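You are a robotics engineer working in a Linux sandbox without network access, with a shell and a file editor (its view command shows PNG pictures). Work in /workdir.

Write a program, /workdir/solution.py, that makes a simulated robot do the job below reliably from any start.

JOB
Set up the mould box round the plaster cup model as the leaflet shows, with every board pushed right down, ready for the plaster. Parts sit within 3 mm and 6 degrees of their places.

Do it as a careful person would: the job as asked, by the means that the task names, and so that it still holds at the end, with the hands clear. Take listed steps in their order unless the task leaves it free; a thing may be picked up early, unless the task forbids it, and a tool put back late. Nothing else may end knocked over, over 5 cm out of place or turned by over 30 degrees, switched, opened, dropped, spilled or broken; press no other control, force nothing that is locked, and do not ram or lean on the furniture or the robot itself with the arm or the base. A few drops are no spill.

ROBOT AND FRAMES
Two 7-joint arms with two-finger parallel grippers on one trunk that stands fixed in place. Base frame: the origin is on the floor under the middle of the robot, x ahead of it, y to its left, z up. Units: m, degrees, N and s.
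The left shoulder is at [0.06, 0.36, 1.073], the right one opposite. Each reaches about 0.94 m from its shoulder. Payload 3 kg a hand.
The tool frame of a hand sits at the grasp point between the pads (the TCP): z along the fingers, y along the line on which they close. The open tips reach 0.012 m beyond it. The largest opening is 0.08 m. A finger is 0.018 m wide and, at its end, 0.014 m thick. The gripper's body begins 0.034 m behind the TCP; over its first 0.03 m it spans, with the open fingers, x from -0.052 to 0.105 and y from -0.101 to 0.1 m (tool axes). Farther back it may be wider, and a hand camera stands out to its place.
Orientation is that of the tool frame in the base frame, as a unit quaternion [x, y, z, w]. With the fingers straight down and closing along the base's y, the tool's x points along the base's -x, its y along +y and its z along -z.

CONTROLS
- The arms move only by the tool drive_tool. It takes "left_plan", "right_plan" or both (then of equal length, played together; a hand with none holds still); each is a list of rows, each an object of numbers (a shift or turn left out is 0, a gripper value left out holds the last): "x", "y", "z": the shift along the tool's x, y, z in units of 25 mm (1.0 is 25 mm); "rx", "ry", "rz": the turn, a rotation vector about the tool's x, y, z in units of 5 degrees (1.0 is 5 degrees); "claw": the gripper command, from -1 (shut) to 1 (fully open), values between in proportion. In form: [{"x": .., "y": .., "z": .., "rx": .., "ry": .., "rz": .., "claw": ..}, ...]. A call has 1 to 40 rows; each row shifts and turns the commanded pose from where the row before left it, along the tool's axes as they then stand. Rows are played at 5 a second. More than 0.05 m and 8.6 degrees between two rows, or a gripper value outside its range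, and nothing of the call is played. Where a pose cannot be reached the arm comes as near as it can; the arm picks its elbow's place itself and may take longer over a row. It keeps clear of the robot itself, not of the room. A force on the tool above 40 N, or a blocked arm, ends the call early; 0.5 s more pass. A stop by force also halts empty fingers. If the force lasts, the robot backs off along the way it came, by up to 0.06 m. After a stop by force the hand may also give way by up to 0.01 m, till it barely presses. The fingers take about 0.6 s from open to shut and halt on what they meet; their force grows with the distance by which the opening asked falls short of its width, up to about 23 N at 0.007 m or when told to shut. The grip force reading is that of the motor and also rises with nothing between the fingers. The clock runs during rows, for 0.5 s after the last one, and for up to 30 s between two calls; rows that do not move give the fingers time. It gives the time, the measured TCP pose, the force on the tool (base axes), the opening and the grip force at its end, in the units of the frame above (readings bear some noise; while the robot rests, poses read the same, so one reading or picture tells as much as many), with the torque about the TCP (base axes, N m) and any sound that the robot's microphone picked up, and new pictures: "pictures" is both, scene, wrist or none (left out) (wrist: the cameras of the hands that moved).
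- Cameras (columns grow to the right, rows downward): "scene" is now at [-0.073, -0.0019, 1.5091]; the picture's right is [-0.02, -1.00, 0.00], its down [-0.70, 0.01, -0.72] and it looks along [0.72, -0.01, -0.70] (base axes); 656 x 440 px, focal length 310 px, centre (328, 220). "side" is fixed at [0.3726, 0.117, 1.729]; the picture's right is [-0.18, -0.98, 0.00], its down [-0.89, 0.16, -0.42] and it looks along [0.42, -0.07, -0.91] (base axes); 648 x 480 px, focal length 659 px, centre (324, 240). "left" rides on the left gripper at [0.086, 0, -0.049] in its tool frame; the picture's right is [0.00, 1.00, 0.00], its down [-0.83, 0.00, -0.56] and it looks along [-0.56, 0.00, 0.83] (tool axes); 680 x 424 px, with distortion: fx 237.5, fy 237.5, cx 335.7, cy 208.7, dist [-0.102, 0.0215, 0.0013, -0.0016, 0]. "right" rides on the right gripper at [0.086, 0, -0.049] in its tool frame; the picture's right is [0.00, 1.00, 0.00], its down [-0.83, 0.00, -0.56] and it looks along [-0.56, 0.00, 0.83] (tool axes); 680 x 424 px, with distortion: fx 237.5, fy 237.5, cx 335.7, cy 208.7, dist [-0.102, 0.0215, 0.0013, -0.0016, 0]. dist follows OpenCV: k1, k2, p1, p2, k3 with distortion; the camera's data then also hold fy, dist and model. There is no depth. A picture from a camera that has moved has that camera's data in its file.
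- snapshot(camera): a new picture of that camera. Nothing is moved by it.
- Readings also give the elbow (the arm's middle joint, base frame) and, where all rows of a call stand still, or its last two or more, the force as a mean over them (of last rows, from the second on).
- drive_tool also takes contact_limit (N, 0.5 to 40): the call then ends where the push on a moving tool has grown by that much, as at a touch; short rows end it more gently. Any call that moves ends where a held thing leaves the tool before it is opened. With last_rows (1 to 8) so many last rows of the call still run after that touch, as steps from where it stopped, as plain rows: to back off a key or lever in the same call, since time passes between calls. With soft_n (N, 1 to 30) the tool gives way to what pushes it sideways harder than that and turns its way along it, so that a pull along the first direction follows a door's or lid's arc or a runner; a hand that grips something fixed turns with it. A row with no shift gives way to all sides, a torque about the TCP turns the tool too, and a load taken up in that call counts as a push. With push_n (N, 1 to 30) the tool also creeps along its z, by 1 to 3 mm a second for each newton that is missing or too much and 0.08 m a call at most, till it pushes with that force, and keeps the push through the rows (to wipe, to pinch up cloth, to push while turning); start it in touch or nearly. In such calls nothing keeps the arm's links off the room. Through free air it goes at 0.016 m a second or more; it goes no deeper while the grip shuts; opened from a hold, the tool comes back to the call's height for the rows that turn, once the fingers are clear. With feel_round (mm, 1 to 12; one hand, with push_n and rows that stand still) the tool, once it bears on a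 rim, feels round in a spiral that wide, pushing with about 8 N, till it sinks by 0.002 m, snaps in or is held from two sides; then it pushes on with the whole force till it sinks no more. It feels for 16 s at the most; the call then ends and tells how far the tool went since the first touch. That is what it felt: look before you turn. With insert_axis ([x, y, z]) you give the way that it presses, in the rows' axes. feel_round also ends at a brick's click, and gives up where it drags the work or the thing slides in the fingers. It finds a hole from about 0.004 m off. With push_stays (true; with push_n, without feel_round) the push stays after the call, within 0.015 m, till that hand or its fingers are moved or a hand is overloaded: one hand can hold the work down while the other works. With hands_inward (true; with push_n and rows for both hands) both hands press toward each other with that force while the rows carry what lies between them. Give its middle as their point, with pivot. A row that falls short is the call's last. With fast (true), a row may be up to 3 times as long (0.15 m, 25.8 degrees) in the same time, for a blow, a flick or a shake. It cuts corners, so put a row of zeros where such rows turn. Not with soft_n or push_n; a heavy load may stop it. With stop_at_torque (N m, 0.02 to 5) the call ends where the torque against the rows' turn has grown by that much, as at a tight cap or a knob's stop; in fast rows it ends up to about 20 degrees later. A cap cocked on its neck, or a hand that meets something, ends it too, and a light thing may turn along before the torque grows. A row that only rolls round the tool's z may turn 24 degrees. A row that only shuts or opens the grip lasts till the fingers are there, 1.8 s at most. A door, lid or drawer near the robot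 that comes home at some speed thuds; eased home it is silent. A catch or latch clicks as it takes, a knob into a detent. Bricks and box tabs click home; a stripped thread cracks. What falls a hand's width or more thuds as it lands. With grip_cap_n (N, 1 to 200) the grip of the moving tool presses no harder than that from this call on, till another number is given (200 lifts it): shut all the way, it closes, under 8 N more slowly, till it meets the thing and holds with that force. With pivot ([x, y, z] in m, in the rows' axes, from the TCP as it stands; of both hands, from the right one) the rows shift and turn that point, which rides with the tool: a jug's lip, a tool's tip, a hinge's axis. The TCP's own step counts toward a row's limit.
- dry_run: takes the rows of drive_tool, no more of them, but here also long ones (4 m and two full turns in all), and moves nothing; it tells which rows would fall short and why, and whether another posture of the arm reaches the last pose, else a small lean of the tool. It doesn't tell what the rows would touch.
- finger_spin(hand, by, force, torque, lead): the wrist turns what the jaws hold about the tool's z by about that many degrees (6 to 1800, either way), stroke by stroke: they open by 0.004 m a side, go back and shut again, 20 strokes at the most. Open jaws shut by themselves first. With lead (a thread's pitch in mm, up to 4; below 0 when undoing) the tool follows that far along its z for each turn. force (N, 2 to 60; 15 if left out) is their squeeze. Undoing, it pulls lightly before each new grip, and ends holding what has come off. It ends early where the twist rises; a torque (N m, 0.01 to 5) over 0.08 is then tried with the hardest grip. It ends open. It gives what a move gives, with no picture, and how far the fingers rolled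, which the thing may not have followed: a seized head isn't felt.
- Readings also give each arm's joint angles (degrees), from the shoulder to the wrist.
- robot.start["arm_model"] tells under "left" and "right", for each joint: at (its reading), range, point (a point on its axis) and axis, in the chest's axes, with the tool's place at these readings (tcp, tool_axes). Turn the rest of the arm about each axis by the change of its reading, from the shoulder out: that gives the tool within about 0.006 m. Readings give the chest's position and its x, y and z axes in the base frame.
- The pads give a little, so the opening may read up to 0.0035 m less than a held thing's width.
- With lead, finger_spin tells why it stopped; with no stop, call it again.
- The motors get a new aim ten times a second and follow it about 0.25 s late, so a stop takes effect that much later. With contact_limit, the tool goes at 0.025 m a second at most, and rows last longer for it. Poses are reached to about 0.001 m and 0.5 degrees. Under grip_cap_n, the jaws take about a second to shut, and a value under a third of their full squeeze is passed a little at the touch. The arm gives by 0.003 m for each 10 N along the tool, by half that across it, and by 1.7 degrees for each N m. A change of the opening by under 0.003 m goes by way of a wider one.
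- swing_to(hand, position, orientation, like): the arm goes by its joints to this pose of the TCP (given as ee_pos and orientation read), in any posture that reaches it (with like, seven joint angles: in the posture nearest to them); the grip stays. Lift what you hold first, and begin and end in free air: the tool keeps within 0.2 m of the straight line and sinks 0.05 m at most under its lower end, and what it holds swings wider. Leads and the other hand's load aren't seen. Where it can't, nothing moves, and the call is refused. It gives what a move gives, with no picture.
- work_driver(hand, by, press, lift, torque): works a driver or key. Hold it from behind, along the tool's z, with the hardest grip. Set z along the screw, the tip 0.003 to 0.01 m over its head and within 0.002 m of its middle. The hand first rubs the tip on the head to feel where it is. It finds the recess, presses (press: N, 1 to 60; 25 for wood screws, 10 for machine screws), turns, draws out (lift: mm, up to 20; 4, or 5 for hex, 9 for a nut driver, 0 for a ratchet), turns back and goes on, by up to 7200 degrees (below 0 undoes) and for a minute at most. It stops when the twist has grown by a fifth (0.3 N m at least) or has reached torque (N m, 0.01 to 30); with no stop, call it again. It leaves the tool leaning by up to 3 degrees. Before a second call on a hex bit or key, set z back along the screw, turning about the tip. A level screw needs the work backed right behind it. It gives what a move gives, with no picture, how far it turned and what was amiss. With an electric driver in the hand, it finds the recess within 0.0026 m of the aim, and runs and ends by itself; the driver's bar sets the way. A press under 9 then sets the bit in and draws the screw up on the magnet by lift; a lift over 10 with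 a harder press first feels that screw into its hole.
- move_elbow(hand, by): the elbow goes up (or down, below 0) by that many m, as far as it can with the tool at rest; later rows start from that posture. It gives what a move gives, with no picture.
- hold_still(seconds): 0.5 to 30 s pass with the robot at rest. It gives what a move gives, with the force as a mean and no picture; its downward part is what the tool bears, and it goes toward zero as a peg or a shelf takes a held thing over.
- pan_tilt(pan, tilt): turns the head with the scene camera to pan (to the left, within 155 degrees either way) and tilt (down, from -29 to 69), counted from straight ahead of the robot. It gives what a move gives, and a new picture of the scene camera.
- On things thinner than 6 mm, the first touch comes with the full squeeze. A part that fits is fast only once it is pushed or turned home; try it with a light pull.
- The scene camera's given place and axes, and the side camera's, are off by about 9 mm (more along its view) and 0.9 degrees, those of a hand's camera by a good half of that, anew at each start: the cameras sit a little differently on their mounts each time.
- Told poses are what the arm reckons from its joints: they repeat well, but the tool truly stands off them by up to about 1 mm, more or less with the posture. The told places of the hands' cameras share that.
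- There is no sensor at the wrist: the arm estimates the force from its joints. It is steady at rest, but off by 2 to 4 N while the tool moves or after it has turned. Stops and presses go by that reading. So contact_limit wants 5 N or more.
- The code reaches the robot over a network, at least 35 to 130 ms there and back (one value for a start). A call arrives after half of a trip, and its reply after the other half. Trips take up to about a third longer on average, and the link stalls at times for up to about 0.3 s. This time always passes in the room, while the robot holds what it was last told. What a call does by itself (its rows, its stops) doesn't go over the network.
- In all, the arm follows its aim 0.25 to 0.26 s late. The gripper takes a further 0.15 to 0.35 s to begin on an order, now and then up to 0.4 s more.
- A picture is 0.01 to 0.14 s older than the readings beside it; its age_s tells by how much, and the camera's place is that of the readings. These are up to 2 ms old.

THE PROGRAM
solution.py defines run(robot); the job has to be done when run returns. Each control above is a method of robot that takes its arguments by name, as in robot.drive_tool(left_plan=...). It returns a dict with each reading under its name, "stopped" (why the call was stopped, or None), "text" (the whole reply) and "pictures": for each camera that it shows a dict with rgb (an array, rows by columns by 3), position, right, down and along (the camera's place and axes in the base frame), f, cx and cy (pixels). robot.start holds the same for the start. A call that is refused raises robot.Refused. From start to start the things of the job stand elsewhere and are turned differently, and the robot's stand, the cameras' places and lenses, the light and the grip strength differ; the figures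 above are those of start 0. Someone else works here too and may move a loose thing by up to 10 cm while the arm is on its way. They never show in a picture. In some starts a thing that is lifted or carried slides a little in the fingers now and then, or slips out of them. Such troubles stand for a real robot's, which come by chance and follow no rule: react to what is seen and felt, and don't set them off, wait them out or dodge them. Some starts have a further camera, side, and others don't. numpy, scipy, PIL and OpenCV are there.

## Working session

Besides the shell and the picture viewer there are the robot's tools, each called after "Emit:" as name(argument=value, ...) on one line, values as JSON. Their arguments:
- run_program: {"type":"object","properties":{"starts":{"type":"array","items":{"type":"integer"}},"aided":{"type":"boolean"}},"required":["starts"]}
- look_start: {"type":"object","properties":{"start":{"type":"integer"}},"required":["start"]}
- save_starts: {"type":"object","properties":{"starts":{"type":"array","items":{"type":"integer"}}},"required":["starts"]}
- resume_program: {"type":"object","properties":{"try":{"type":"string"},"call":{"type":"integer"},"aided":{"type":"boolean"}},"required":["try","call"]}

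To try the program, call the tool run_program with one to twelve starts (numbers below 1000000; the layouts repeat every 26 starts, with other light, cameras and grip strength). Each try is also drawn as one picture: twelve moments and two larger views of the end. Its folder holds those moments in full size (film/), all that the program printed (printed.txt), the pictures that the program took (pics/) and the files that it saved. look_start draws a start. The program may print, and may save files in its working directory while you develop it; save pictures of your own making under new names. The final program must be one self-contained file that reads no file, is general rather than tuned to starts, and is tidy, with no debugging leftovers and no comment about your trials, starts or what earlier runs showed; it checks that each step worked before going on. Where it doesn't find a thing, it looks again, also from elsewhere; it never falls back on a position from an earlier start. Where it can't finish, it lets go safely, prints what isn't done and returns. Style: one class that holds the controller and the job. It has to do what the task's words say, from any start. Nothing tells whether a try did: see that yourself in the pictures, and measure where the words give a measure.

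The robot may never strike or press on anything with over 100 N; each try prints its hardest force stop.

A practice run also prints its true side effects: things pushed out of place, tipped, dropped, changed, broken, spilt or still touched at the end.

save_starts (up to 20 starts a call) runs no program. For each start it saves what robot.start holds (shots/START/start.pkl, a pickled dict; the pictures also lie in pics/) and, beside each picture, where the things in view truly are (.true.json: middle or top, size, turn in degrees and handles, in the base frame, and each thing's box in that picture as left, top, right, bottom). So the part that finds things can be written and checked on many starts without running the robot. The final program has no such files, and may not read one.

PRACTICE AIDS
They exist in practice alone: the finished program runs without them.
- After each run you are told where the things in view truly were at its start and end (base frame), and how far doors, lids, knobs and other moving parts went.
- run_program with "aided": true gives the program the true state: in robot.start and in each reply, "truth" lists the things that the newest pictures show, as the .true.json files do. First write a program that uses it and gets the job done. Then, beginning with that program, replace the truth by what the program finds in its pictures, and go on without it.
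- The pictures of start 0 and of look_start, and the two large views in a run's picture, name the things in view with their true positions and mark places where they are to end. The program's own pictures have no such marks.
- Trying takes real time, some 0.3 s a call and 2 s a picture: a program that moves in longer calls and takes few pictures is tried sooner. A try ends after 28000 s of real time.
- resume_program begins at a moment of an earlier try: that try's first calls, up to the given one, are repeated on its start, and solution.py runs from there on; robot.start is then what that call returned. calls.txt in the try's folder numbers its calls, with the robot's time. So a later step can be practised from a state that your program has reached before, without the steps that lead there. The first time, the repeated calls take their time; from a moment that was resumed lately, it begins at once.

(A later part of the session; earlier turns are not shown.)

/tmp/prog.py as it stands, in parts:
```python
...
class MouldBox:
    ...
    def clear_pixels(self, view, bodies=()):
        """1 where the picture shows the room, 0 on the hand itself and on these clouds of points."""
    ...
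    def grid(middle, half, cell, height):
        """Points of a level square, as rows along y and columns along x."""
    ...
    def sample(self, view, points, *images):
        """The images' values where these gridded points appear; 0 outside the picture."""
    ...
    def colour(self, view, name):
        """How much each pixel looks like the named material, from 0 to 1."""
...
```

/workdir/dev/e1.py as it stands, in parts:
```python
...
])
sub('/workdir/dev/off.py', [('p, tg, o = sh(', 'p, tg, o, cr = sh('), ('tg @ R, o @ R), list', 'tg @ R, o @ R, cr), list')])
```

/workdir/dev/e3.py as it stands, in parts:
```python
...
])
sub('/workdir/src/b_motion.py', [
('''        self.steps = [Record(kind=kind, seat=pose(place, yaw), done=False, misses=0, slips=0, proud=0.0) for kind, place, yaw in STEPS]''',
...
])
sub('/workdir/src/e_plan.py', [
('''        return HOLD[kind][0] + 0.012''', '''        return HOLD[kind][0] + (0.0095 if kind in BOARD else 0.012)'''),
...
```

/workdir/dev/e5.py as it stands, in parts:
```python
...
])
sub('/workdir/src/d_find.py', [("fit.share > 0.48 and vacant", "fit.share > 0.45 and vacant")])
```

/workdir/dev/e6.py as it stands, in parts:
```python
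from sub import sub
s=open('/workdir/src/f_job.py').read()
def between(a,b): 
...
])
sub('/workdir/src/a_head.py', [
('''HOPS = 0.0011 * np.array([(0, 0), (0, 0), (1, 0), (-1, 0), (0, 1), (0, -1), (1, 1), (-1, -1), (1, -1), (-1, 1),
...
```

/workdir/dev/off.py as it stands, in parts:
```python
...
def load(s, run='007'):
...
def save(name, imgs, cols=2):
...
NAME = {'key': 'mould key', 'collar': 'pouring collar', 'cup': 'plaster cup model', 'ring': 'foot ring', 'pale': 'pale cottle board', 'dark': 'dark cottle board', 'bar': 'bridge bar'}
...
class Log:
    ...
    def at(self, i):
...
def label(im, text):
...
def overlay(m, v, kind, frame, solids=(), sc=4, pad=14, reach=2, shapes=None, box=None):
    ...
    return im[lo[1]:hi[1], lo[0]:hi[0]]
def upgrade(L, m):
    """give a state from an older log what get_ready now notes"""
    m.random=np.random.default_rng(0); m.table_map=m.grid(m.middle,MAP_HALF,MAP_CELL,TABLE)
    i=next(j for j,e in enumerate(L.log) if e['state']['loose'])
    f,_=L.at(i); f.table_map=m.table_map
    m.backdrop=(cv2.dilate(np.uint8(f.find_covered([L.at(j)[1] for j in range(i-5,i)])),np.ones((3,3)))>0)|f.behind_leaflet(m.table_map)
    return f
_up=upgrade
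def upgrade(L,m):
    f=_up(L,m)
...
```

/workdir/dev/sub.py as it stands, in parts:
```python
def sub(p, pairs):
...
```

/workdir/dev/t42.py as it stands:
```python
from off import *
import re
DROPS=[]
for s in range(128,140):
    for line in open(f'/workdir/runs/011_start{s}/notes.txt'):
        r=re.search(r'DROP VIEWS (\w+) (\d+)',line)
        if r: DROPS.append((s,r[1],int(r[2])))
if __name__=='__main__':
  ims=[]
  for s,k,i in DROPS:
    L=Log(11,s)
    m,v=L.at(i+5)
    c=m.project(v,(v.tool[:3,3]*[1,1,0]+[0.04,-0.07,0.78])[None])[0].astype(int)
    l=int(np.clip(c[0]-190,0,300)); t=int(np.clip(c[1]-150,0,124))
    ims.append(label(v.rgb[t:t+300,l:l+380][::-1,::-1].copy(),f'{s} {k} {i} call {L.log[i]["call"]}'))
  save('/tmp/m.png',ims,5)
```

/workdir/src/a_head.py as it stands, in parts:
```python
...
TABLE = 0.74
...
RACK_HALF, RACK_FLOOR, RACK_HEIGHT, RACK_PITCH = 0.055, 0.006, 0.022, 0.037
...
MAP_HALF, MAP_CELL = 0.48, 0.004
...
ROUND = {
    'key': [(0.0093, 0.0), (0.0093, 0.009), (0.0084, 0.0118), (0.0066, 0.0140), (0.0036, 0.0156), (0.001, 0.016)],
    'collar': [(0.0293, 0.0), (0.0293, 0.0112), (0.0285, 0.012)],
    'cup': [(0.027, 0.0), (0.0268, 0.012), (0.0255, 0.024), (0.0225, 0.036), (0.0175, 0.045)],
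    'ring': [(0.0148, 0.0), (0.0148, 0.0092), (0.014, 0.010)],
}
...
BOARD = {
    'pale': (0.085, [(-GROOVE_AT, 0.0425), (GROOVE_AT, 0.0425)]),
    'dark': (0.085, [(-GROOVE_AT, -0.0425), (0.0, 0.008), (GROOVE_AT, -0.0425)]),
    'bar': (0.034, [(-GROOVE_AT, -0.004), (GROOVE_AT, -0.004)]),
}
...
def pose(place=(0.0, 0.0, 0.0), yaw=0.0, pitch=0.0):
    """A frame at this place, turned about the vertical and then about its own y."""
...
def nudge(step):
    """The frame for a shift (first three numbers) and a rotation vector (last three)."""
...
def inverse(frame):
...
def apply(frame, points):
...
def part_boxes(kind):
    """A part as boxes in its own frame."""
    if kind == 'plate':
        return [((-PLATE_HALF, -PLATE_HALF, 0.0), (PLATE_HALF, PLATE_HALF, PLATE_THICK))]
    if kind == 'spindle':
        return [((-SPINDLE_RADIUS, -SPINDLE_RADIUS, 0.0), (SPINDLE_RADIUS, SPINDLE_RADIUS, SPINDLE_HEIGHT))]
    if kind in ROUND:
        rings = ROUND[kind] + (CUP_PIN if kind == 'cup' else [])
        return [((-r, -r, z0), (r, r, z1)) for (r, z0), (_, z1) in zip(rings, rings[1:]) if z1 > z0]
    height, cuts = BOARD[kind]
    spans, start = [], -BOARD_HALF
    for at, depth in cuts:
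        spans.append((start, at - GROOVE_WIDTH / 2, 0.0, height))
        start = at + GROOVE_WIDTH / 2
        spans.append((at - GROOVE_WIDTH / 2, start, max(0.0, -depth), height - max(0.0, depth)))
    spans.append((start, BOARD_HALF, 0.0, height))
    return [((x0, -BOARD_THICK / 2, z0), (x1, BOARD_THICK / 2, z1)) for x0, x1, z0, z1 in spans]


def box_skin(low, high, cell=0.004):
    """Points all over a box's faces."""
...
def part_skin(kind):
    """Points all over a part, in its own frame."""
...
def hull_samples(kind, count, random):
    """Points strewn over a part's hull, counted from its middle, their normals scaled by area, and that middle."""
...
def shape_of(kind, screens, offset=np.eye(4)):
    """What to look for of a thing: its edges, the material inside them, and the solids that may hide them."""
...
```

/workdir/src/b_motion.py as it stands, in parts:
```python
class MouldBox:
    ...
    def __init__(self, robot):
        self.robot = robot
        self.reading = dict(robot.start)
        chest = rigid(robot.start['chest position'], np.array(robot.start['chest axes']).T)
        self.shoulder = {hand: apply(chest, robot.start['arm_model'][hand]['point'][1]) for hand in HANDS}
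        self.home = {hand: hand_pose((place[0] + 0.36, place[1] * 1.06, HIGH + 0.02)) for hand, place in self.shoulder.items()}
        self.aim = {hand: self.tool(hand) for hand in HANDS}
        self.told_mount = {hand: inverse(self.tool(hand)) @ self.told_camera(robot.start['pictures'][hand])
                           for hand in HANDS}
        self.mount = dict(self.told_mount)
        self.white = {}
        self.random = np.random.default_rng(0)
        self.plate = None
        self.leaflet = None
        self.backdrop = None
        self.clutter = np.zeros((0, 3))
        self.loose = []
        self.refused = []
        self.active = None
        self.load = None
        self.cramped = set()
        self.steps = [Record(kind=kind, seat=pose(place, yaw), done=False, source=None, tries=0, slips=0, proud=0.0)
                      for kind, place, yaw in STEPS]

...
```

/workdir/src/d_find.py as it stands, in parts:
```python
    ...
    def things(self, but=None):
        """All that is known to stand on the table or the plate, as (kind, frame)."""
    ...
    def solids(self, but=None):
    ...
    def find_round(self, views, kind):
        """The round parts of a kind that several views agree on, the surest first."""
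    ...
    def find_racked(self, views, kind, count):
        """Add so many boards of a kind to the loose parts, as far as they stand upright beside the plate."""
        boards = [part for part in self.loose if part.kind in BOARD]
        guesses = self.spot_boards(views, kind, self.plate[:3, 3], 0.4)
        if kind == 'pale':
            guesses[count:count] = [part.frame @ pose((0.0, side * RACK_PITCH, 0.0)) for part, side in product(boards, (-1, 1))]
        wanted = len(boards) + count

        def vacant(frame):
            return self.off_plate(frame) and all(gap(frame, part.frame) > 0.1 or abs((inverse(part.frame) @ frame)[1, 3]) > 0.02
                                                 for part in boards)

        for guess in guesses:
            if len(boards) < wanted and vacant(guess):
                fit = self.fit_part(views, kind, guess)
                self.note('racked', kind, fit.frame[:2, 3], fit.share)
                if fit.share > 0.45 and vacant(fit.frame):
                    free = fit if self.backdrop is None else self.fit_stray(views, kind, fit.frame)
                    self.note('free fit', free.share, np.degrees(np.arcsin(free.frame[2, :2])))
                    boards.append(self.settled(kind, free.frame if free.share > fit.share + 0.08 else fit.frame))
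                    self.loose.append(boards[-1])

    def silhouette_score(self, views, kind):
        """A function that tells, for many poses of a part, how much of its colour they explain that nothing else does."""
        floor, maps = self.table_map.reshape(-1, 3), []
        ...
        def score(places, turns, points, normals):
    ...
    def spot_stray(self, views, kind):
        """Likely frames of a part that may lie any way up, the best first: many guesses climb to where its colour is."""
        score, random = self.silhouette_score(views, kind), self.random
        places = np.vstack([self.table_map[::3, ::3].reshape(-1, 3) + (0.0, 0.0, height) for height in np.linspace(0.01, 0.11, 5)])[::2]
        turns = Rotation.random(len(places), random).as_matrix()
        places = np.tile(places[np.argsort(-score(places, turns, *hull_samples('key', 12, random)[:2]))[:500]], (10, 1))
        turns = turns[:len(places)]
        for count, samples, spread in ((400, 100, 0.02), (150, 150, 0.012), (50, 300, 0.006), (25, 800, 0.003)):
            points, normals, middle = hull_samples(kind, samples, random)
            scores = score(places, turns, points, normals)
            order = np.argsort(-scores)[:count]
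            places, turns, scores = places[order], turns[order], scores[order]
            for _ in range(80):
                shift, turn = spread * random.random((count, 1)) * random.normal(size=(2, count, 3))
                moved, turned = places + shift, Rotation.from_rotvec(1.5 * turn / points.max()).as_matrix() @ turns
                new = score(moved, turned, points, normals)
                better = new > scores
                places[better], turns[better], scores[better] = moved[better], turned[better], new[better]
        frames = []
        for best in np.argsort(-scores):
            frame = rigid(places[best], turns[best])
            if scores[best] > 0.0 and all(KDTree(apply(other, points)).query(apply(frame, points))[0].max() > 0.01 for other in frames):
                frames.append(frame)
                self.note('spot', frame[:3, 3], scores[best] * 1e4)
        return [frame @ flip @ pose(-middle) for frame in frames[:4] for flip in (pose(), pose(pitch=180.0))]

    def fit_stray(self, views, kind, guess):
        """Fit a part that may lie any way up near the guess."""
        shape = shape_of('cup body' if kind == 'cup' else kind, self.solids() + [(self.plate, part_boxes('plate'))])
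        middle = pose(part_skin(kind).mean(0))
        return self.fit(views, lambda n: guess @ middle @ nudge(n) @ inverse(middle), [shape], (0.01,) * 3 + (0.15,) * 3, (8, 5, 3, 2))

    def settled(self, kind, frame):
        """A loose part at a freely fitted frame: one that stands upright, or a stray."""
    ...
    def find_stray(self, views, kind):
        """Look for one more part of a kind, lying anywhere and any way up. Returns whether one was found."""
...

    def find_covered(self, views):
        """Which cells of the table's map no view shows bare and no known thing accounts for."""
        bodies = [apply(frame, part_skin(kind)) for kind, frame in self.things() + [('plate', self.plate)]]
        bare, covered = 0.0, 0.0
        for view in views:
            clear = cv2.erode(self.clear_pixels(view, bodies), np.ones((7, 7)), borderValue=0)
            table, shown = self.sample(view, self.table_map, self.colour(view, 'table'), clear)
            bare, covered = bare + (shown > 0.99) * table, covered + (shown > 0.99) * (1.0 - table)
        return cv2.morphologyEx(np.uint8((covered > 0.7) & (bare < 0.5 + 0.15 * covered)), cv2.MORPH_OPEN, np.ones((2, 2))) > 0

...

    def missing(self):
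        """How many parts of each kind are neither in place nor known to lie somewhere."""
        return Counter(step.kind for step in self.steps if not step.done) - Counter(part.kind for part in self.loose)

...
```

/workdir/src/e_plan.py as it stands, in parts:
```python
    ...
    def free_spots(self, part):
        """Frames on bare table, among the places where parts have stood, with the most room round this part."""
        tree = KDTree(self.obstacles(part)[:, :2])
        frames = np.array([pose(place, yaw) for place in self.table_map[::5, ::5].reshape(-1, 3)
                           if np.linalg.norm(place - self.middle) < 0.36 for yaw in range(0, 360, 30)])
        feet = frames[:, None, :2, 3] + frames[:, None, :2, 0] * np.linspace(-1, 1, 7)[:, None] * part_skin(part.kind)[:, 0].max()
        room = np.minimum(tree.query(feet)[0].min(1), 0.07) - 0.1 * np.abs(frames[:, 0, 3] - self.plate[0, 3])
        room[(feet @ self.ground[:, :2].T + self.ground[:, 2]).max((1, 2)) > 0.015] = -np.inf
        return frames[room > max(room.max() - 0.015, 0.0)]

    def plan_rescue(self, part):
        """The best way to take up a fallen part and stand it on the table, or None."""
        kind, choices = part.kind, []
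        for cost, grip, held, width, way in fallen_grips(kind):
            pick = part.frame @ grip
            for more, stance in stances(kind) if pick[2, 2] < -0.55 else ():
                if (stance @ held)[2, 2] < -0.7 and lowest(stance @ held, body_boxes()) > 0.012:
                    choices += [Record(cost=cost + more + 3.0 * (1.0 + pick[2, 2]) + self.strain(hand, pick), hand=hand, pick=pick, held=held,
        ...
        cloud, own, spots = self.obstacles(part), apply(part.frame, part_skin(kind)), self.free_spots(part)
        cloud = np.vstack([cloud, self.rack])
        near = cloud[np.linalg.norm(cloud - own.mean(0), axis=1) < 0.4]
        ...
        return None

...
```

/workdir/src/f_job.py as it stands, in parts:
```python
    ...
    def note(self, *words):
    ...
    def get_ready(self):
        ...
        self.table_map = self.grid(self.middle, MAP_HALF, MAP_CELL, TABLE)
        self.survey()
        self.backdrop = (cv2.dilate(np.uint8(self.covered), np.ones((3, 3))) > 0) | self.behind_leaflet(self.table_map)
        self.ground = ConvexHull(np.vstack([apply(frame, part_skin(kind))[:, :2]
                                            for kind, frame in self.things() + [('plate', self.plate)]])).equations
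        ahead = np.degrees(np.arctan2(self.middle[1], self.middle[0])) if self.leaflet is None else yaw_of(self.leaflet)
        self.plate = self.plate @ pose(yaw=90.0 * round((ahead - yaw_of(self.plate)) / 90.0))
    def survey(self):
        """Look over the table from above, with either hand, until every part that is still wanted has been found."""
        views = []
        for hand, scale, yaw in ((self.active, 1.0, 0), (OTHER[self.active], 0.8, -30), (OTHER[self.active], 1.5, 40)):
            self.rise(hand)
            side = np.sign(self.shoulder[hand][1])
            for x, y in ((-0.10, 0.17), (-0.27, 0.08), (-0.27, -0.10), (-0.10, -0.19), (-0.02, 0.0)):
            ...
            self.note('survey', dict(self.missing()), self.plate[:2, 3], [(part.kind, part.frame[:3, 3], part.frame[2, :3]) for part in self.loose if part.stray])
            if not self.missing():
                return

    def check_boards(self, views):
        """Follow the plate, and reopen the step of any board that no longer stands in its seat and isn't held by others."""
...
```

```bash
cd /workdir/dev; cat > t46.py <<'E'
from off import *
from t42 import DROPS
ims=[]
for n,kind in [(0,'dark'),(6,'dark'),(18,'dark'),(21,'dark')]:
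    s,k,i=DROPS[n]
    L=Log(11,s); m,_=L.at(i+4); vars(m).update(pickle.load(open(f'/tmp/drop{n}.pkl','rb')))
    views=[L.at(j)[1] for j in range(i,i+5)]
    m.note=lambda *w: print('   ',*w)
    print(n,[(t['centre'],t['tilt']) for t in L.log[i+4]['truth'] if t['name']==NAME[kind]])
    m.find_stray(views,kind)
    for v in (views[0],views[2],views[3],views[4]):
        match, shown, rgb = m.sample(v, m.table_map, m.colour(v, kind), m.clear_pixels(v), v.rgb)
        im=rgb.copy(); im[...,1]=np.where(match>0.45,255,im[...,1]); im[...,2]=np.where(m.backdrop,255,im[...,2])
        ims.append(cv2.resize(im.transpose(1,0,2)[::-1,::-1][60:220,70:].copy(),None,fx=2.4,fy=2.4))
save('/tmp/m.png',ims,4)
E
python t46.py
```

```text
0 [([0.801, -0.155, 0.788], 0), ([0.708, -0.065, 0.797], 28)]
    spot [ 0.7407 -0.3124  0.8012] 6.8017874
    spot [ 0.7347 -0.3018  0.8134] 6.790702
    spot [ 0.7306 -0.3088  0.8079] 6.7807193
    spot [ 0.738  -0.3149  0.7991] 6.6785445
    spot [ 0.7295 -0.2963  0.8253] 6.6643395
    spot [ 0.7324 -0.3061  0.8143] 6.6636486
    spot [ 0.7321 -0.3165  0.8004] 6.6623955
    spot [ 0.743  -0.3072  0.8027] 6.6303697
    spot [ 0.7308 -0.2967  0.8176] 6.628851
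    spot [ 0.7448 -0.3167  0.7959] 6.4938803
    spot [ 0.7471 -0.3224  0.7936] 6.3379574
    spot [ 0.7232 -0.3001  0.8257] 6.3343754
    spot [ 0.7264 -0.2996  0.8135] 6.3278527
    spot [ 0.7208 -0.2858  0.8365] 6.2567315
    spot [ 0.7291 -0.282   0.8313] 6.212688
    spot [ 0.7407 -0.3209  0.7986] 6.1393914
    stray fits dark [0.1167 0.1087 0.1398 0.1268 0.1444 0.1216 0.1378 0.105 ]
6 [([0.681, -0.047, 0.783], 5), ([0.685, 0.107, 0.801], 0)]
    spot [ 0.7652 -0.3317  0.8082] 5.659511
    spot [ 0.7645 -0.3212  0.8139] 5.5785036
    spot [ 0.7703 -0.3346  0.8041] 5.564267
    spot [ 0.7587 -0.3128  0.8227] 5.5186973
    spot [ 0.7695 -0.3433  0.8019] 5.4261265
    spot [ 0.7556 -0.3152  0.8263] 5.367394
    spot [ 0.7652 -0.3341  0.8123] 5.356666
    spot [ 0.7562 -0.3052  0.8295] 5.3511224
    spot [ 0.7655 -0.3339  0.8063] 5.2539177
    spot [ 0.7642 -0.3332  0.7963] 5.2476163
    spot [ 0.7572 -0.3164  0.8193] 5.2367034
    spot [ 0.7606 -0.3362  0.8063] 5.200055
    spot [ 0.7594 -0.3318  0.8115] 5.1942105
    spot [ 0.7647 -0.3472  0.7871] 5.130208
    spot [ 0.7528 -0.3047  0.8411] 5.118043
    spot [ 0.7625 -0.3408  0.7975] 5.0954647
    spot [ 0.7647 -0.3223  0.8091] 5.0923314
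    spot [ 0.7518 -0.2961  0.8363] 5.043846
    spot [ 0.759  -0.3163  0.818 ] 4.945685
    spot [ 0.7631 -0.3396  0.8099] 4.8534718
    spot [ 0.7616 -0.3408  0.799 ] 4.8394256
    stray fits dark [0.1207 0.124  0.1137 0.1219 0.1314 0.1244 0.1113 0.106 ]
18 [([0.825, -0.153, 0.789], 8), ([0.792, -0.162, 0.803], 20)]
    spot [ 0.7471 -0.3215  0.7994] 7.14674
    spot [ 0.7405 -0.3208  0.8017] 6.9697866
    spot [ 0.7453 -0.3175  0.8009] 6.835279
    spot [ 0.7448 -0.3273  0.7975] 6.707572
    spot [ 0.7406 -0.3135  0.82  ] 6.696711
    spot [ 0.7482 -0.3141  0.8076] 6.6903386
    spot [ 0.7351 -0.3088  0.8185] 6.6742725
    spot [ 0.7395 -0.2927  0.8269] 6.626536
    spot [ 0.7353 -0.2961  0.8366] 6.62058
    spot [ 0.7366 -0.3033  0.8134] 6.593737
    spot [ 0.7509 -0.3206  0.7948] 6.585943
    spot [ 0.7476 -0.3237  0.8021] 6.5359926
    spot [ 0.7377 -0.3129  0.8208] 6.5095315
    spot [ 0.7419 -0.3212  0.8156] 6.498776
    spot [ 0.7437 -0.3056  0.807 ] 6.4916825
    spot [ 0.7468 -0.3334  0.7885] 6.484116
    spot [ 0.7414 -0.3069  0.8134] 6.364804
    stray fits dark [0.1365 0.1466 0.1475 0.1399 0.1548 0.1573 0.1407 0.146 ]
21 [([0.731, -0.074, 0.784], 57), ([0.674, 0.009, 0.81], 26)]
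    spot [ 0.7183 -0.0296  0.7778] 40.60754
    spot [ 0.716  -0.0296  0.7818] 40.443783
    spot [ 0.7266 -0.03    0.7759] 39.85542
    spot [ 0.7279 -0.0395  0.7711] 39.804726
    spot [ 0.7167 -0.0329  0.7789] 39.798584
    spot [ 0.7274 -0.039   0.7761] 39.736145
    spot [ 0.7268 -0.0335  0.7779] 39.58211
    spot [ 0.6783 -0.004   0.8167] 39.482853
    spot [ 0.6831 -0.0026  0.8124] 39.309998
    spot [ 0.7103 -0.0371  0.7692] 39.259
    spot [ 0.7181 -0.0374  0.7747] 39.188404
    spot [ 0.7217 -0.0362  0.7743] 39.031868
    spot [ 0.7102 -0.0352  0.7765] 38.710674
    spot [ 0.6813 -0.0063  0.8153] 38.599377
    spot [ 0.6784 -0.0042  0.8162] 38.57605
    spot [ 0.6839 -0.0032  0.8194] 37.47887
    spot [ 0.6839 -0.0115  0.8185] 37.4449
    stray fits dark [0.2616 0.2687 0.2582 0.2387 0.232  0.1513 0.2408 0.2371]
```

View /tmp/m.png

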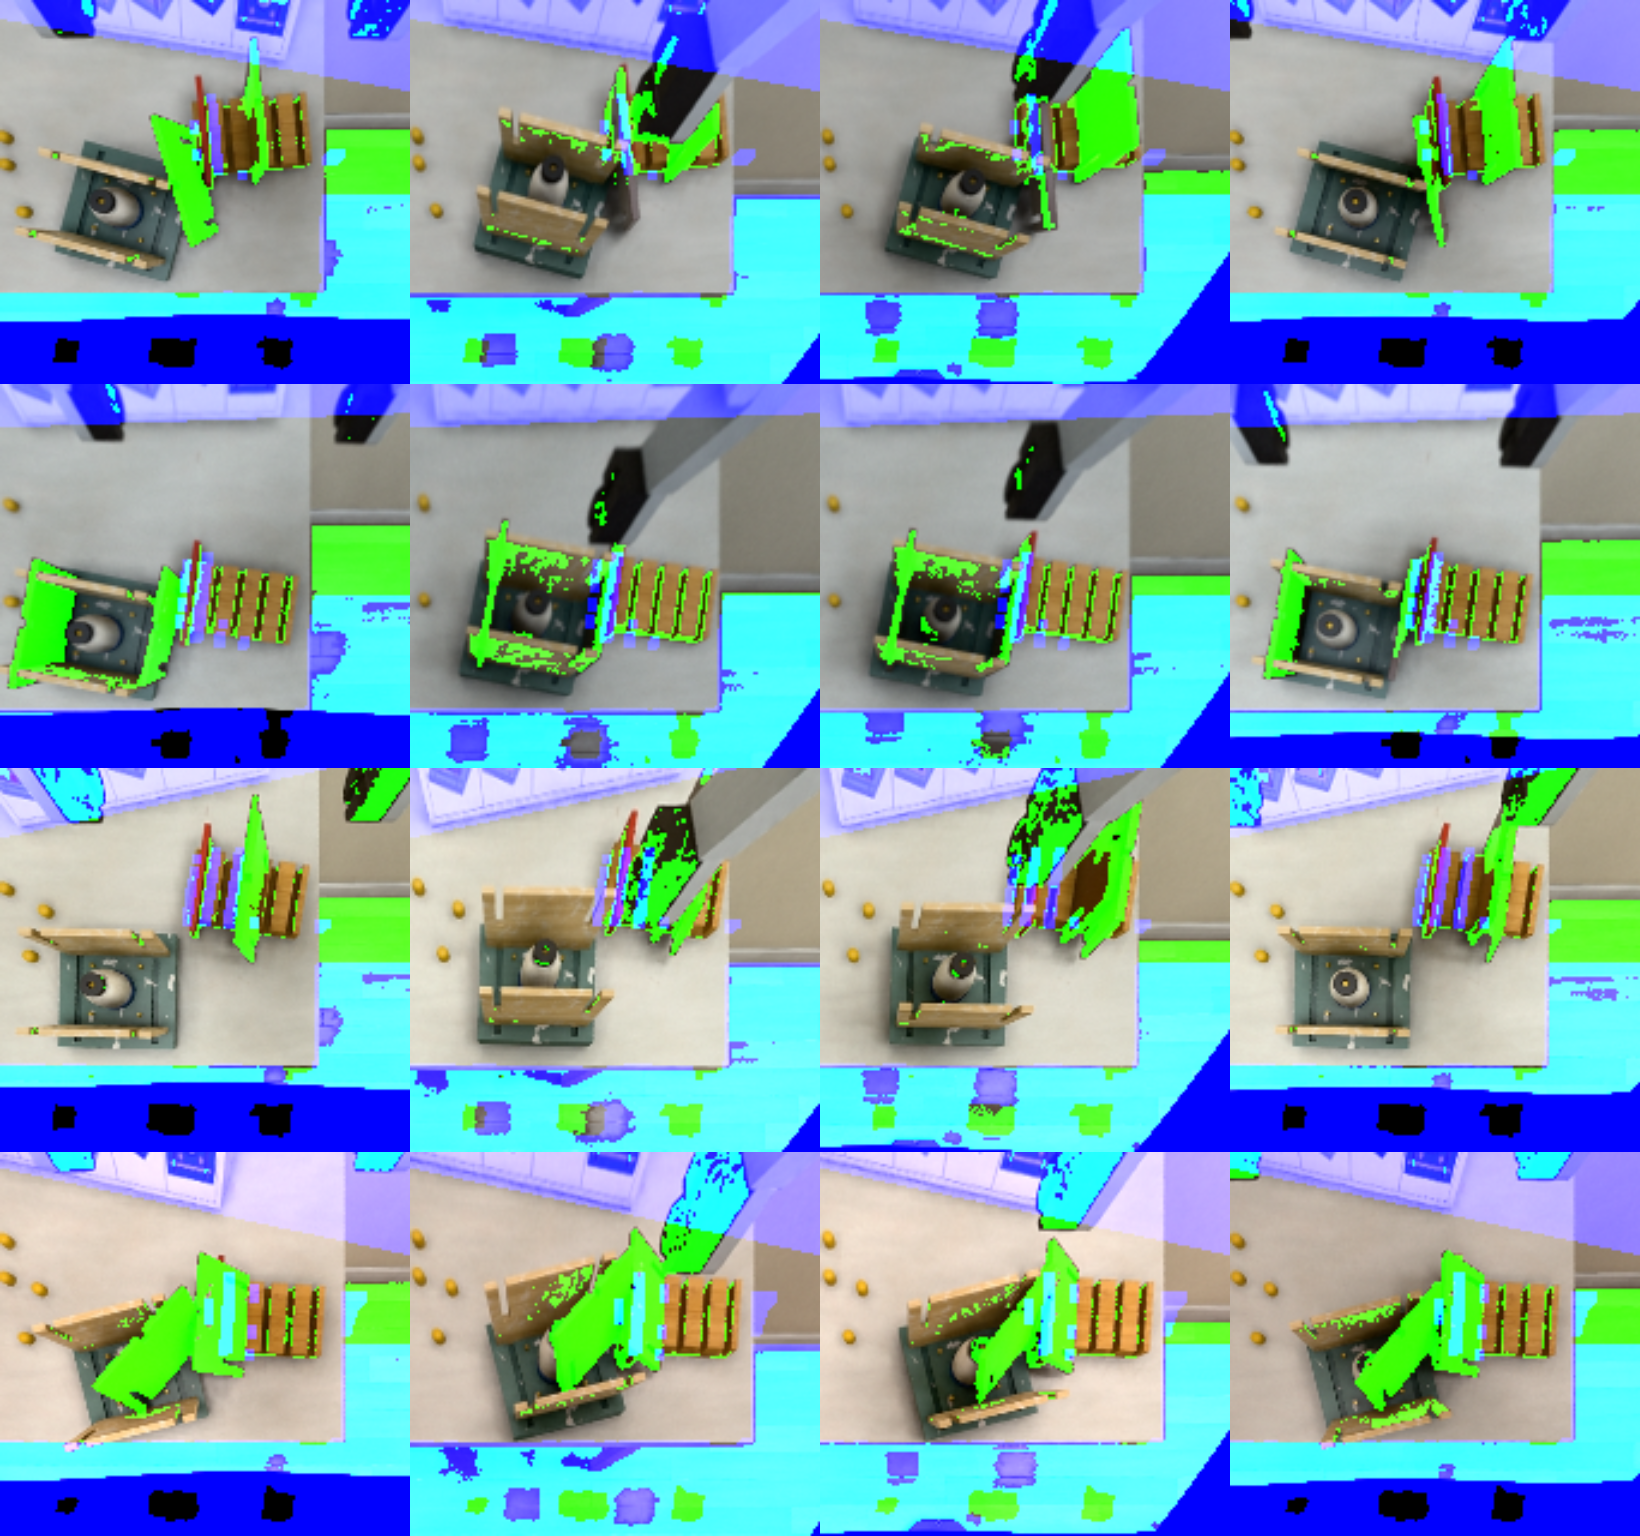

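```bash
cd /workdir/dev; cat > /tmp/e.py <<'E'
import sys,re; sys.path.insert(0,'/workdir/dev')
from sub import sub
sub('/workdir/src/a_head.py',[
('''    if kind == 'spindle':
        return [((-SPINDLE''','''    if kind == 'slot':
        return [((-RACK_HALF, -RACK_PITCH / 2, -RACK_FLOOR), (RACK_HALF, RACK_PITCH / 2, RACK_HEIGHT - RACK_FLOOR))]
    if kind == 'spindle':
        return [((-SPINDLE'''),
('''    if kind == 'spindle':
        return round_skin''','''    if kind == 'slot':
        return box_skin(*part_boxes(kind)[0], 0.006)
    if kind == 'spindle':
        return round_skin'''),
])
sub('/workdir/src/b_motion.py',[("        self.backdrop = None\n","        self.backdrop = None\n        self.rack = []\n")])
s=open('/workdir/src/d_find.py').read()
a=s.index('    def find_covered'); b=s.index('    def missing')
s=s[:a]+'''    def table_votes(self, views):
        """For each cell of the table's map, how many views show it bare, and how many covered by something unknown."""
        bodies = [apply(frame, part_skin(kind)) for kind, frame in self.things() + [('plate', self.plate)]]
        bare, covered = 0.0, 0.0
        for view in views:
            clear = cv2.erode(self.clear_pixels(view, bodies), np.ones((7, 7)), borderValue=0)
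            table, shown = self.sample(view, self.table_map, self.colour(view, 'table'), clear)
            bare, covered = bare + (shown > 0.99) * table, covered + (shown > 0.99) * (1.0 - table)
        return bare, covered

    def behind_leaflet(self, points):
        return np.zeros(points.shape[:-1], bool) if self.leaflet is None else apply(inverse(self.leaflet), points)[..., 0] > 0.0

    def off_ground(self, points):
        """How far these points lie outside the stretch of table on which the parts first stood."""
        return (points[..., :2] @ self.ground[:, :2].T + self.ground[:, 2]).max(-1)

    def note_surroundings(self, views):
        """Note the rack, the stretch of table that the parts stand on, and what is to be seen beyond it."""
        self.rack = [part.frame for part in self.loose if part.kind in BOARD]
        feet = [apply(frame, part_skin(kind))[:, :2] for kind, frame in self.things() + [('plate', self.plate)]]
        self.ground = ConvexHull(np.vstack(feet)).equations
        beyond = (self.table_votes(views)[1] > 0.7) & (self.off_ground(self.table_map) > 0.02)
        self.backdrop = (cv2.dilate(np.uint8(beyond), np.ones((5, 5))) > 0) | self.behind_leaflet(self.table_map)

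    def take_stock(self, views):
        """Note every loose part, and all else that is in the way, from these views."""
        self.loose = []
        wanted = self.missing()
        for kind in filter(wanted.get, ROUND):
            self.loose += [Record(kind=kind, frame=frame, stray=False) for frame in self.find_round(views, kind)[:wanted[kind]]]
        for kind in filter(wanted.get, ('dark', 'bar', 'pale')):
            self.find_racked(views, kind, wanted[kind])
        slots = [apply(part.frame, part_skin('slot')) for part in self.loose if part.kind in BOARD and not part.stray
                 and abs(part.frame[2, 3] - TABLE - RACK_FLOOR) < 0.003]
        while self.backdrop is not None and any([self.find_stray(views, kind) for kind in self.missing()]):
            pass
        bare, covered = self.table_votes(views)
        taken = cv2.morphologyEx(np.uint8((covered > 0.7) & (bare < 0.5 + 0.15 * covered)), cv2.MORPH_OPEN, np.ones((2, 2)))
        points = self.table_map[taken > 0] + (0.0, 0.0, RACK_HEIGHT)
        self.clutter = np.vstack([points[~self.behind_leaflet(points)]] + slots)

'''+s[b:]
open('/workdir/src/d_find.py','w').write(s)
sub('/workdir/src/d_find.py',[
('''                self.note('racked', kind, fit.frame[:2, 3], fit.share)
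                if fit.share > 0.45 and vacant(fit.frame):
                    free = fit if self.backdrop is None else self.fit_stray(views, kind, fit.frame)
                    self.note('free fit', free.share, np.degrees(np.arcsin(free.frame[2, :2])))
                    boards.append(self.settled(kind, free.frame if free.share > fit.share + 0.08 else fit.frame))
''','''                self.note('racked', kind, fit.frame[:2, 3], fit.share)
                if self.backdrop is not None and 0.25 < fit.share < 0.75:
                    top = pose((0.0, 0.0, BOARD[kind][0]))
                    leaning = [self.fit_stray(views, kind, fit.frame @ top @ nudge((0, 0, 0, lean, 0, 0)) @ inverse(top)) for lean in (0.0, -0.14, 0.14)]
                    self.note('free fit', max(other.share for other in leaning), np.degrees(np.arcsin(max(leaning, key=lambda other: other.share).frame[2, :2])))
                    fit = max([fit] + [other for other in leaning if other.share > max(0.55, fit.share + 0.08)], key=lambda other: other.share)
                if fit.share > 0.45 and vacant(fit.frame):
                    boards.append(self.settled(kind, fit.frame))
'''),
('''        shape = shape_of('cup body' if kind == 'cup' else kind, self.solids() + [(self.plate, part_boxes('plate'))])
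''','''        screens = self.solids() + [(self.plate, part_boxes('plate'))] + [(frame, part_boxes('slot')) for frame in self.rack]
        shape = shape_of('cup body' if kind == 'cup' else kind, screens)
'''),
('''        places = np.vstack([self.table_map[::3, ::3].reshape(-1, 3) + (0.0, 0.0, height) for height in np.linspace(0.01, 0.11, 5)])[::2]
        turns = Rotation.random(len(places), random).as_matrix()
        places = np.tile(places[np.argsort(-score(places, turns, *hull_samples('key', 12, random)[:2]))[:500]], (10, 1))
        turns = turns[:len(places)]
        for count, samples, spread in ((400, 100, 0.02), (150, 150, 0.012), (50, 300, 0.006), (25, 800, 0.003)):
            points, normals, middle = hull_samples(kind, samples, random)
            scores = score(places, turns, points, normals)
            order = np.argsort(-scores)[:count]
''','''        places = self.table_map[self.off_ground(self.table_map) < 0.08]
        places = random.choice(places, 40000) + random.uniform(0.005, 0.11, (40000, 1)) * (0, 0, 1)
        turns = Rotation.random(len(places), random).as_matrix()
        places = np.tile(places[np.argsort(-score(places, turns, *hull_samples('key', 12, random)[:2]))[:2000]], (5, 1))
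        turns = turns[:len(places)]
        for count, samples, spread in ((600, 100, 0.02), (200, 150, 0.012), (80, 300, 0.006), (40, 800, 0.003)):
            points, normals, middle = hull_samples(kind, samples, random)
            scores = score(places, turns, points, normals)
            order, crowd = [], Counter()
            for guess in np.argsort(-scores):
                cell = tuple(places[guess, :2] // 0.03)
                crowd[cell] += 1
                order += [guess] * (crowd[cell] <= count // 8)
            order = order[:count]
'''),
("random.random((count, 1)) * random.normal(size=(2, count, 3))","random.random((len(order), 1)) * random.normal(size=(2, len(order), 3))"),
("[0].max() > 0.01 for other in frames)","[0].max() > 0.015 for other in frames)"),
("frames[:4]","frames[:6]"),
])
sub('/workdir/src/e_plan.py',[
("room[(feet @ self.ground[:, :2].T + self.ground[:, 2]).max((1, 2)) > 0.015] = -np.inf","room[self.off_ground(feet).max(1) > 0.015] = -np.inf"),
("np.vstack([cloud, self.rack])","np.vstack([cloud] + [apply(frame, part_skin('slot')) for frame in self.rack])"),
])
s=open('/workdir/src/f_job.py').read()
a=s.index("        self.survey()\n        self.backdrop"); b=s.index("        ahead = np.degrees(np.arctan2(self.middle")
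s=s[:a]+"        self.note_surroundings(self.survey())\n"+s[b:]
open('/workdir/src/f_job.py','w').write(s)
sub('/workdir/src/f_job.py',[('''            if not self.missing():
                return
''','''            if not self.missing():
                break
        return views
'''),("has been found.\"\"\"\n        views = []","has been found.\n\n        Returns the views.\n        \"\"\"\n        views = []")])
s=open('/workdir/dev/off.py').read()
s=s[:s.index('def upgrade')]+'''def upgrade(L, m):
    """give a state from an older log what get_ready now notes"""
    m.random=np.random.default_rng(0); m.table_map=m.grid(m.middle,MAP_HALF,MAP_CELL,TABLE)
    i=next(j for j,e in enumerate(L.log) if e['state']['loose'])
    f,_=L.at(i); f.table_map=m.table_map
    f.note_surroundings([L.at(j)[1] for j in range(i-5,i)])
    m.rack,m.ground,m.backdrop=f.rack,f.ground,f.backdrop
    return f
'''
open('/workdir/dev/off.py','w').write(s)
E
python /tmp/e.py; (python t45.py 0 1 2 3 5 6 7 8 9 10 > /tmp/a.txt 2>&1 &  sleep 1; python t45.py 11 12 13 14 15 16 17 18 19 20 21 > /tmp/b.txt 2>&1; wait); cat /tmp/a.txt /tmp/b.txt
```

```text
Traceback (most recent call last):
  File "/workdir/dev/t45.py", line 11, in <module>
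    t=time.time(); m.take_stock(views)
                   ~~~~~~~~~~~~^^^^^^^
  File "/tmp/prog.py", line 1116, in take_stock
    while self.backdrop is not None and any([self.find_stray(views, kind) for kind in self.missing()]):
                                             ~~~~~~~~~~~~~~~^^^^^^^^^^^^^
  File "/tmp/prog.py", line 1063, in find_stray
    fits = [self.fit_stray(views, kind, guess) for guess in self.spot_stray(views, kind)]
                                                            ~~~~~~~~~~~~~~~^^^^^^^^^^^^^
  File "/tmp/prog.py", line 1022, in spot_stray
    places = np.tile(places[np.argsort(-score(places, turns, *hull_samples('key', 12, random)[:2]))[:2000]], (5, 1))
                                        ~~~~~^^^^^^^^^^^^^^^^^^^^^^^^^^^^^^^^^^^^^^^^^^^^^^^^^^^^^
  File "/tmp/prog.py", line 1010, in score
    shown = points[:, 2] > cv2.remap(screen, column, row, cv2.INTER_NEAREST) - 0.003
                           ~~~~~~~~~^^^^^^^^^^^^^^^^^^^^^^^^^^^^^^^^^^^^^^^^
cv2.error: OpenCV(4.12.0) /io/opencv/modules/imgproc/src/imgwarp.cpp:1713: error: (-215:Assertion failed) dst.cols < SHRT_MAX && dst.rows < SHRT_MAX && src.cols < SHRT_MAX && src.rows < SHRT_MAX in function 'remap'

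Traceback (most recent call last):
  File "/workdir/dev/t45.py", line 11, in <module>
    t=time.time(); m.take_stock(views)
                   ~~~~~~~~~~~~^^^^^^^
  File "/tmp/prog.py", line 1116, in take_stock
    while self.backdrop is not None and any([self.find_stray(views, kind) for kind in self.missing()]):
                                             ~~~~~~~~~~~~~~~^^^^^^^^^^^^^
  File "/tmp/prog.py", line 1063, in find_stray
    fits = [self.fit_stray(views, kind, guess) for guess in self.spot_stray(views, kind)]
                                                            ~~~~~~~~~~~~~~~^^^^^^^^^^^^^
  File "/tmp/prog.py", line 1022, in spot_stray
    places = np.tile(places[np.argsort(-score(places, turns, *hull_samples('key', 12, random)[:2]))[:2000]], (5, 1))
                                        ~~~~~^^^^^^^^^^^^^^^^^^^^^^^^^^^^^^^^^^^^^^^^^^^^^^^^^^^^^
  File "/tmp/prog.py", line 1010, in score
    shown = points[:, 2] > cv2.remap(screen, column, row, cv2.INTER_NEAREST) - 0.003
                           ~~~~~~~~~^^^^^^^^^^^^^^^^^^^^^^^^^^^^^^^^^^^^^^^^
cv2.error: OpenCV(4.12.0) /io/opencv/modules/imgproc/src/imgwarp.cpp:1713: error: (-215:Assertion failed) dst.cols < SHRT_MAX && dst.rows < SHRT_MAX && src.cols < SHRT_MAX && src.rows < SHRT_MAX in function 'remap'
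```

```bash
cd /workdir/dev; sed -i 's/40000/30000/g' ../src/d_find.py; (python t45.py 0 1 2 3 5 6 7 8 9 10 > /tmp/a.txt 2>&1 &  sleep 1; python t45.py 11 12 13 14 15 16 17 18 19 20 21 > /tmp/b.txt 2>&1; wait); cat /tmp/a.txt /tmp/b.txt
```

```text
0 128 dark missing {} 26s free 0.28>0.37(-1,11) 0.70>0.72(0,1) 0.27>0.32(1,-8) 0.27>0.32(1,-8)
     pale stray tilt 15/15 err 1
     dark stray tilt 28/28 err 1
1 128 dark missing {'dark': 2} 32s free 0.54>0.54(-0,0) 0.29>0.33(3,-7)
     pale stray tilt 104/31 err 254
2 129 dark missing {} 28s free 0.61>0.87(-0,-8) 0.39>0.38(0,2)
     dark stray tilt 8/8 err 2
     pale stray tilt 15/15 err 2
     dark stray tilt 80/78 err 6
     bar stray tilt 171/2 err 24
3 130 pale missing {} 10s free 0.72>0.72(-0,-0) 0.45>0.89(-0,0)
5 130 dark missing {} 12s free 0.58>0.72(0,-8) 0.48>0.90(-0,-0)
     dark stray tilt 8/8 err 2
6 131 dark missing {} 14s free 0.38>0.44(0,-6)
     dark stray tilt 5/5 err 1
7 131 bar missing {} 11s free 
     dark stray tilt 7/7 err 1
8 132 pale missing {} 23s free 0.26>0.31(3,-3)
     pale stray tilt 85/86 err 1
9 132 dark missing {} 33s free 0.74>0.77(-0,-0) 0.28>0.35(1,2) 0.26>0.33(4,-9)
     pale stray tilt 89/90 err 2
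     dark stray tilt 51/51 err 1
     pale stray tilt 18/18 err 1
10 132 dark missing {} 32s free 
     pale stray tilt 89/90 err 1
     dark stray tilt 91/90 err 1
     pale stray tilt 18/18 err 0
     dark stray tilt 51/51 err 1
11 133 dark missing {'bar': 1} 16s free 
     dark stray tilt 113/112 err 0
12 133 dark missing {'bar': 1} 25s free 
     dark stray tilt 115/114 err 1
     dark stray tilt 12/11 err 1
13 134 dark missing {} 11s free 
     dark stray tilt 90/90 err 1
14 134 bar missing {} 18s free 
     dark stray tilt 90/90 err 1
     bar stray tilt 136/90 err 71
15 135 dark missing {} 33s free 0.72>0.70(-0,-0) 0.30>0.39(1,9) 0.25>0.31(2,-15) 0.26>0.30(2,-14)
     pale stray tilt 20/19 err 2
     dark stray tilt 90/90 err 2
     pale stray tilt 17/17 err 1
16 135 dark missing {'pale': 1, 'dark': 1} 39s free 0.29>0.45(2,10) 0.63>0.68(-0,5)
     bar upright tilt 0/8 err 0
     dark stray tilt 90/90 err 2
17 135 bar missing {'pale': 1, 'dark': 2} 38s free 0.33>0.33(-0,-5) 0.27>0.42(0,9) 0.37>0.62(-1,18)
     bar stray tilt 18/90 err 13
     pale stray tilt 20/19 err 2
18 136 dark missing {'dark': 1} 20s free 0.42>0.46(0,12)
     dark stray tilt 20/20 err 0
19 138 dark missing {} 7s free 0.55>0.77(0,-8)
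     dark stray tilt 8/8 err 2
20 139 dark missing {} 22s free 0.27>0.29(3,9)
     pale stray tilt 16/16 err 1
     dark stray tilt 25/25 err 1
21 139 dark missing {'pale': 1, 'dark': 2, 'bar': 1} 37s free 0.25>0.41(1,12)
     pale upright tilt 0/3 err 2
```

```bash
cd /workdir/dev; cat > t47.py <<'E'
from off import *
from t42 import DROPS
ims=[]
for n,kind in [(1,'pale'),(2,'bar'),(14,'bar'),(17,'bar')]:
    s,k,i=DROPS[n]
    L=Log(11,s); m,_=L.at(i+4); vars(m).update(pickle.load(open(f'/tmp/drop{n}.pkl','rb')))
    views=[L.at(j)[1] for j in range(i,i+5)]
    p=[p for p in m.loose if p.kind==kind and p.stray][0]
    m.loose.remove(p) if False else None
    m.loose=[q for q in m.loose if q is not p]
    f=m.fit_stray(views,kind,p.frame); print(n,f.share,f.count,f.ends,p.frame[:3,3])
    for v in (views[0],views[3],views[4]):
        ims.append(label(overlay(m,v,kind,p.frame,m.solids(),sc=3,pad=25)[:400,:480],n))
save('/tmp/m.png',ims,3)
E
python t47.py
```

```text
1 0.44329896907216493 86 0.050387661491037 [ 0.8625 -0.1879  0.756 ]
2 0.5958188153310104 171 0.12774711716583667 [ 0.7469 -0.0719  0.78  ]
14 0.5 178 0.09521471004262655 [0.6874 0.0342 0.8287]
17 0.6172566371681416 279 0.11911317851978999 [ 0.7861 -0.1024  0.7384]
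```

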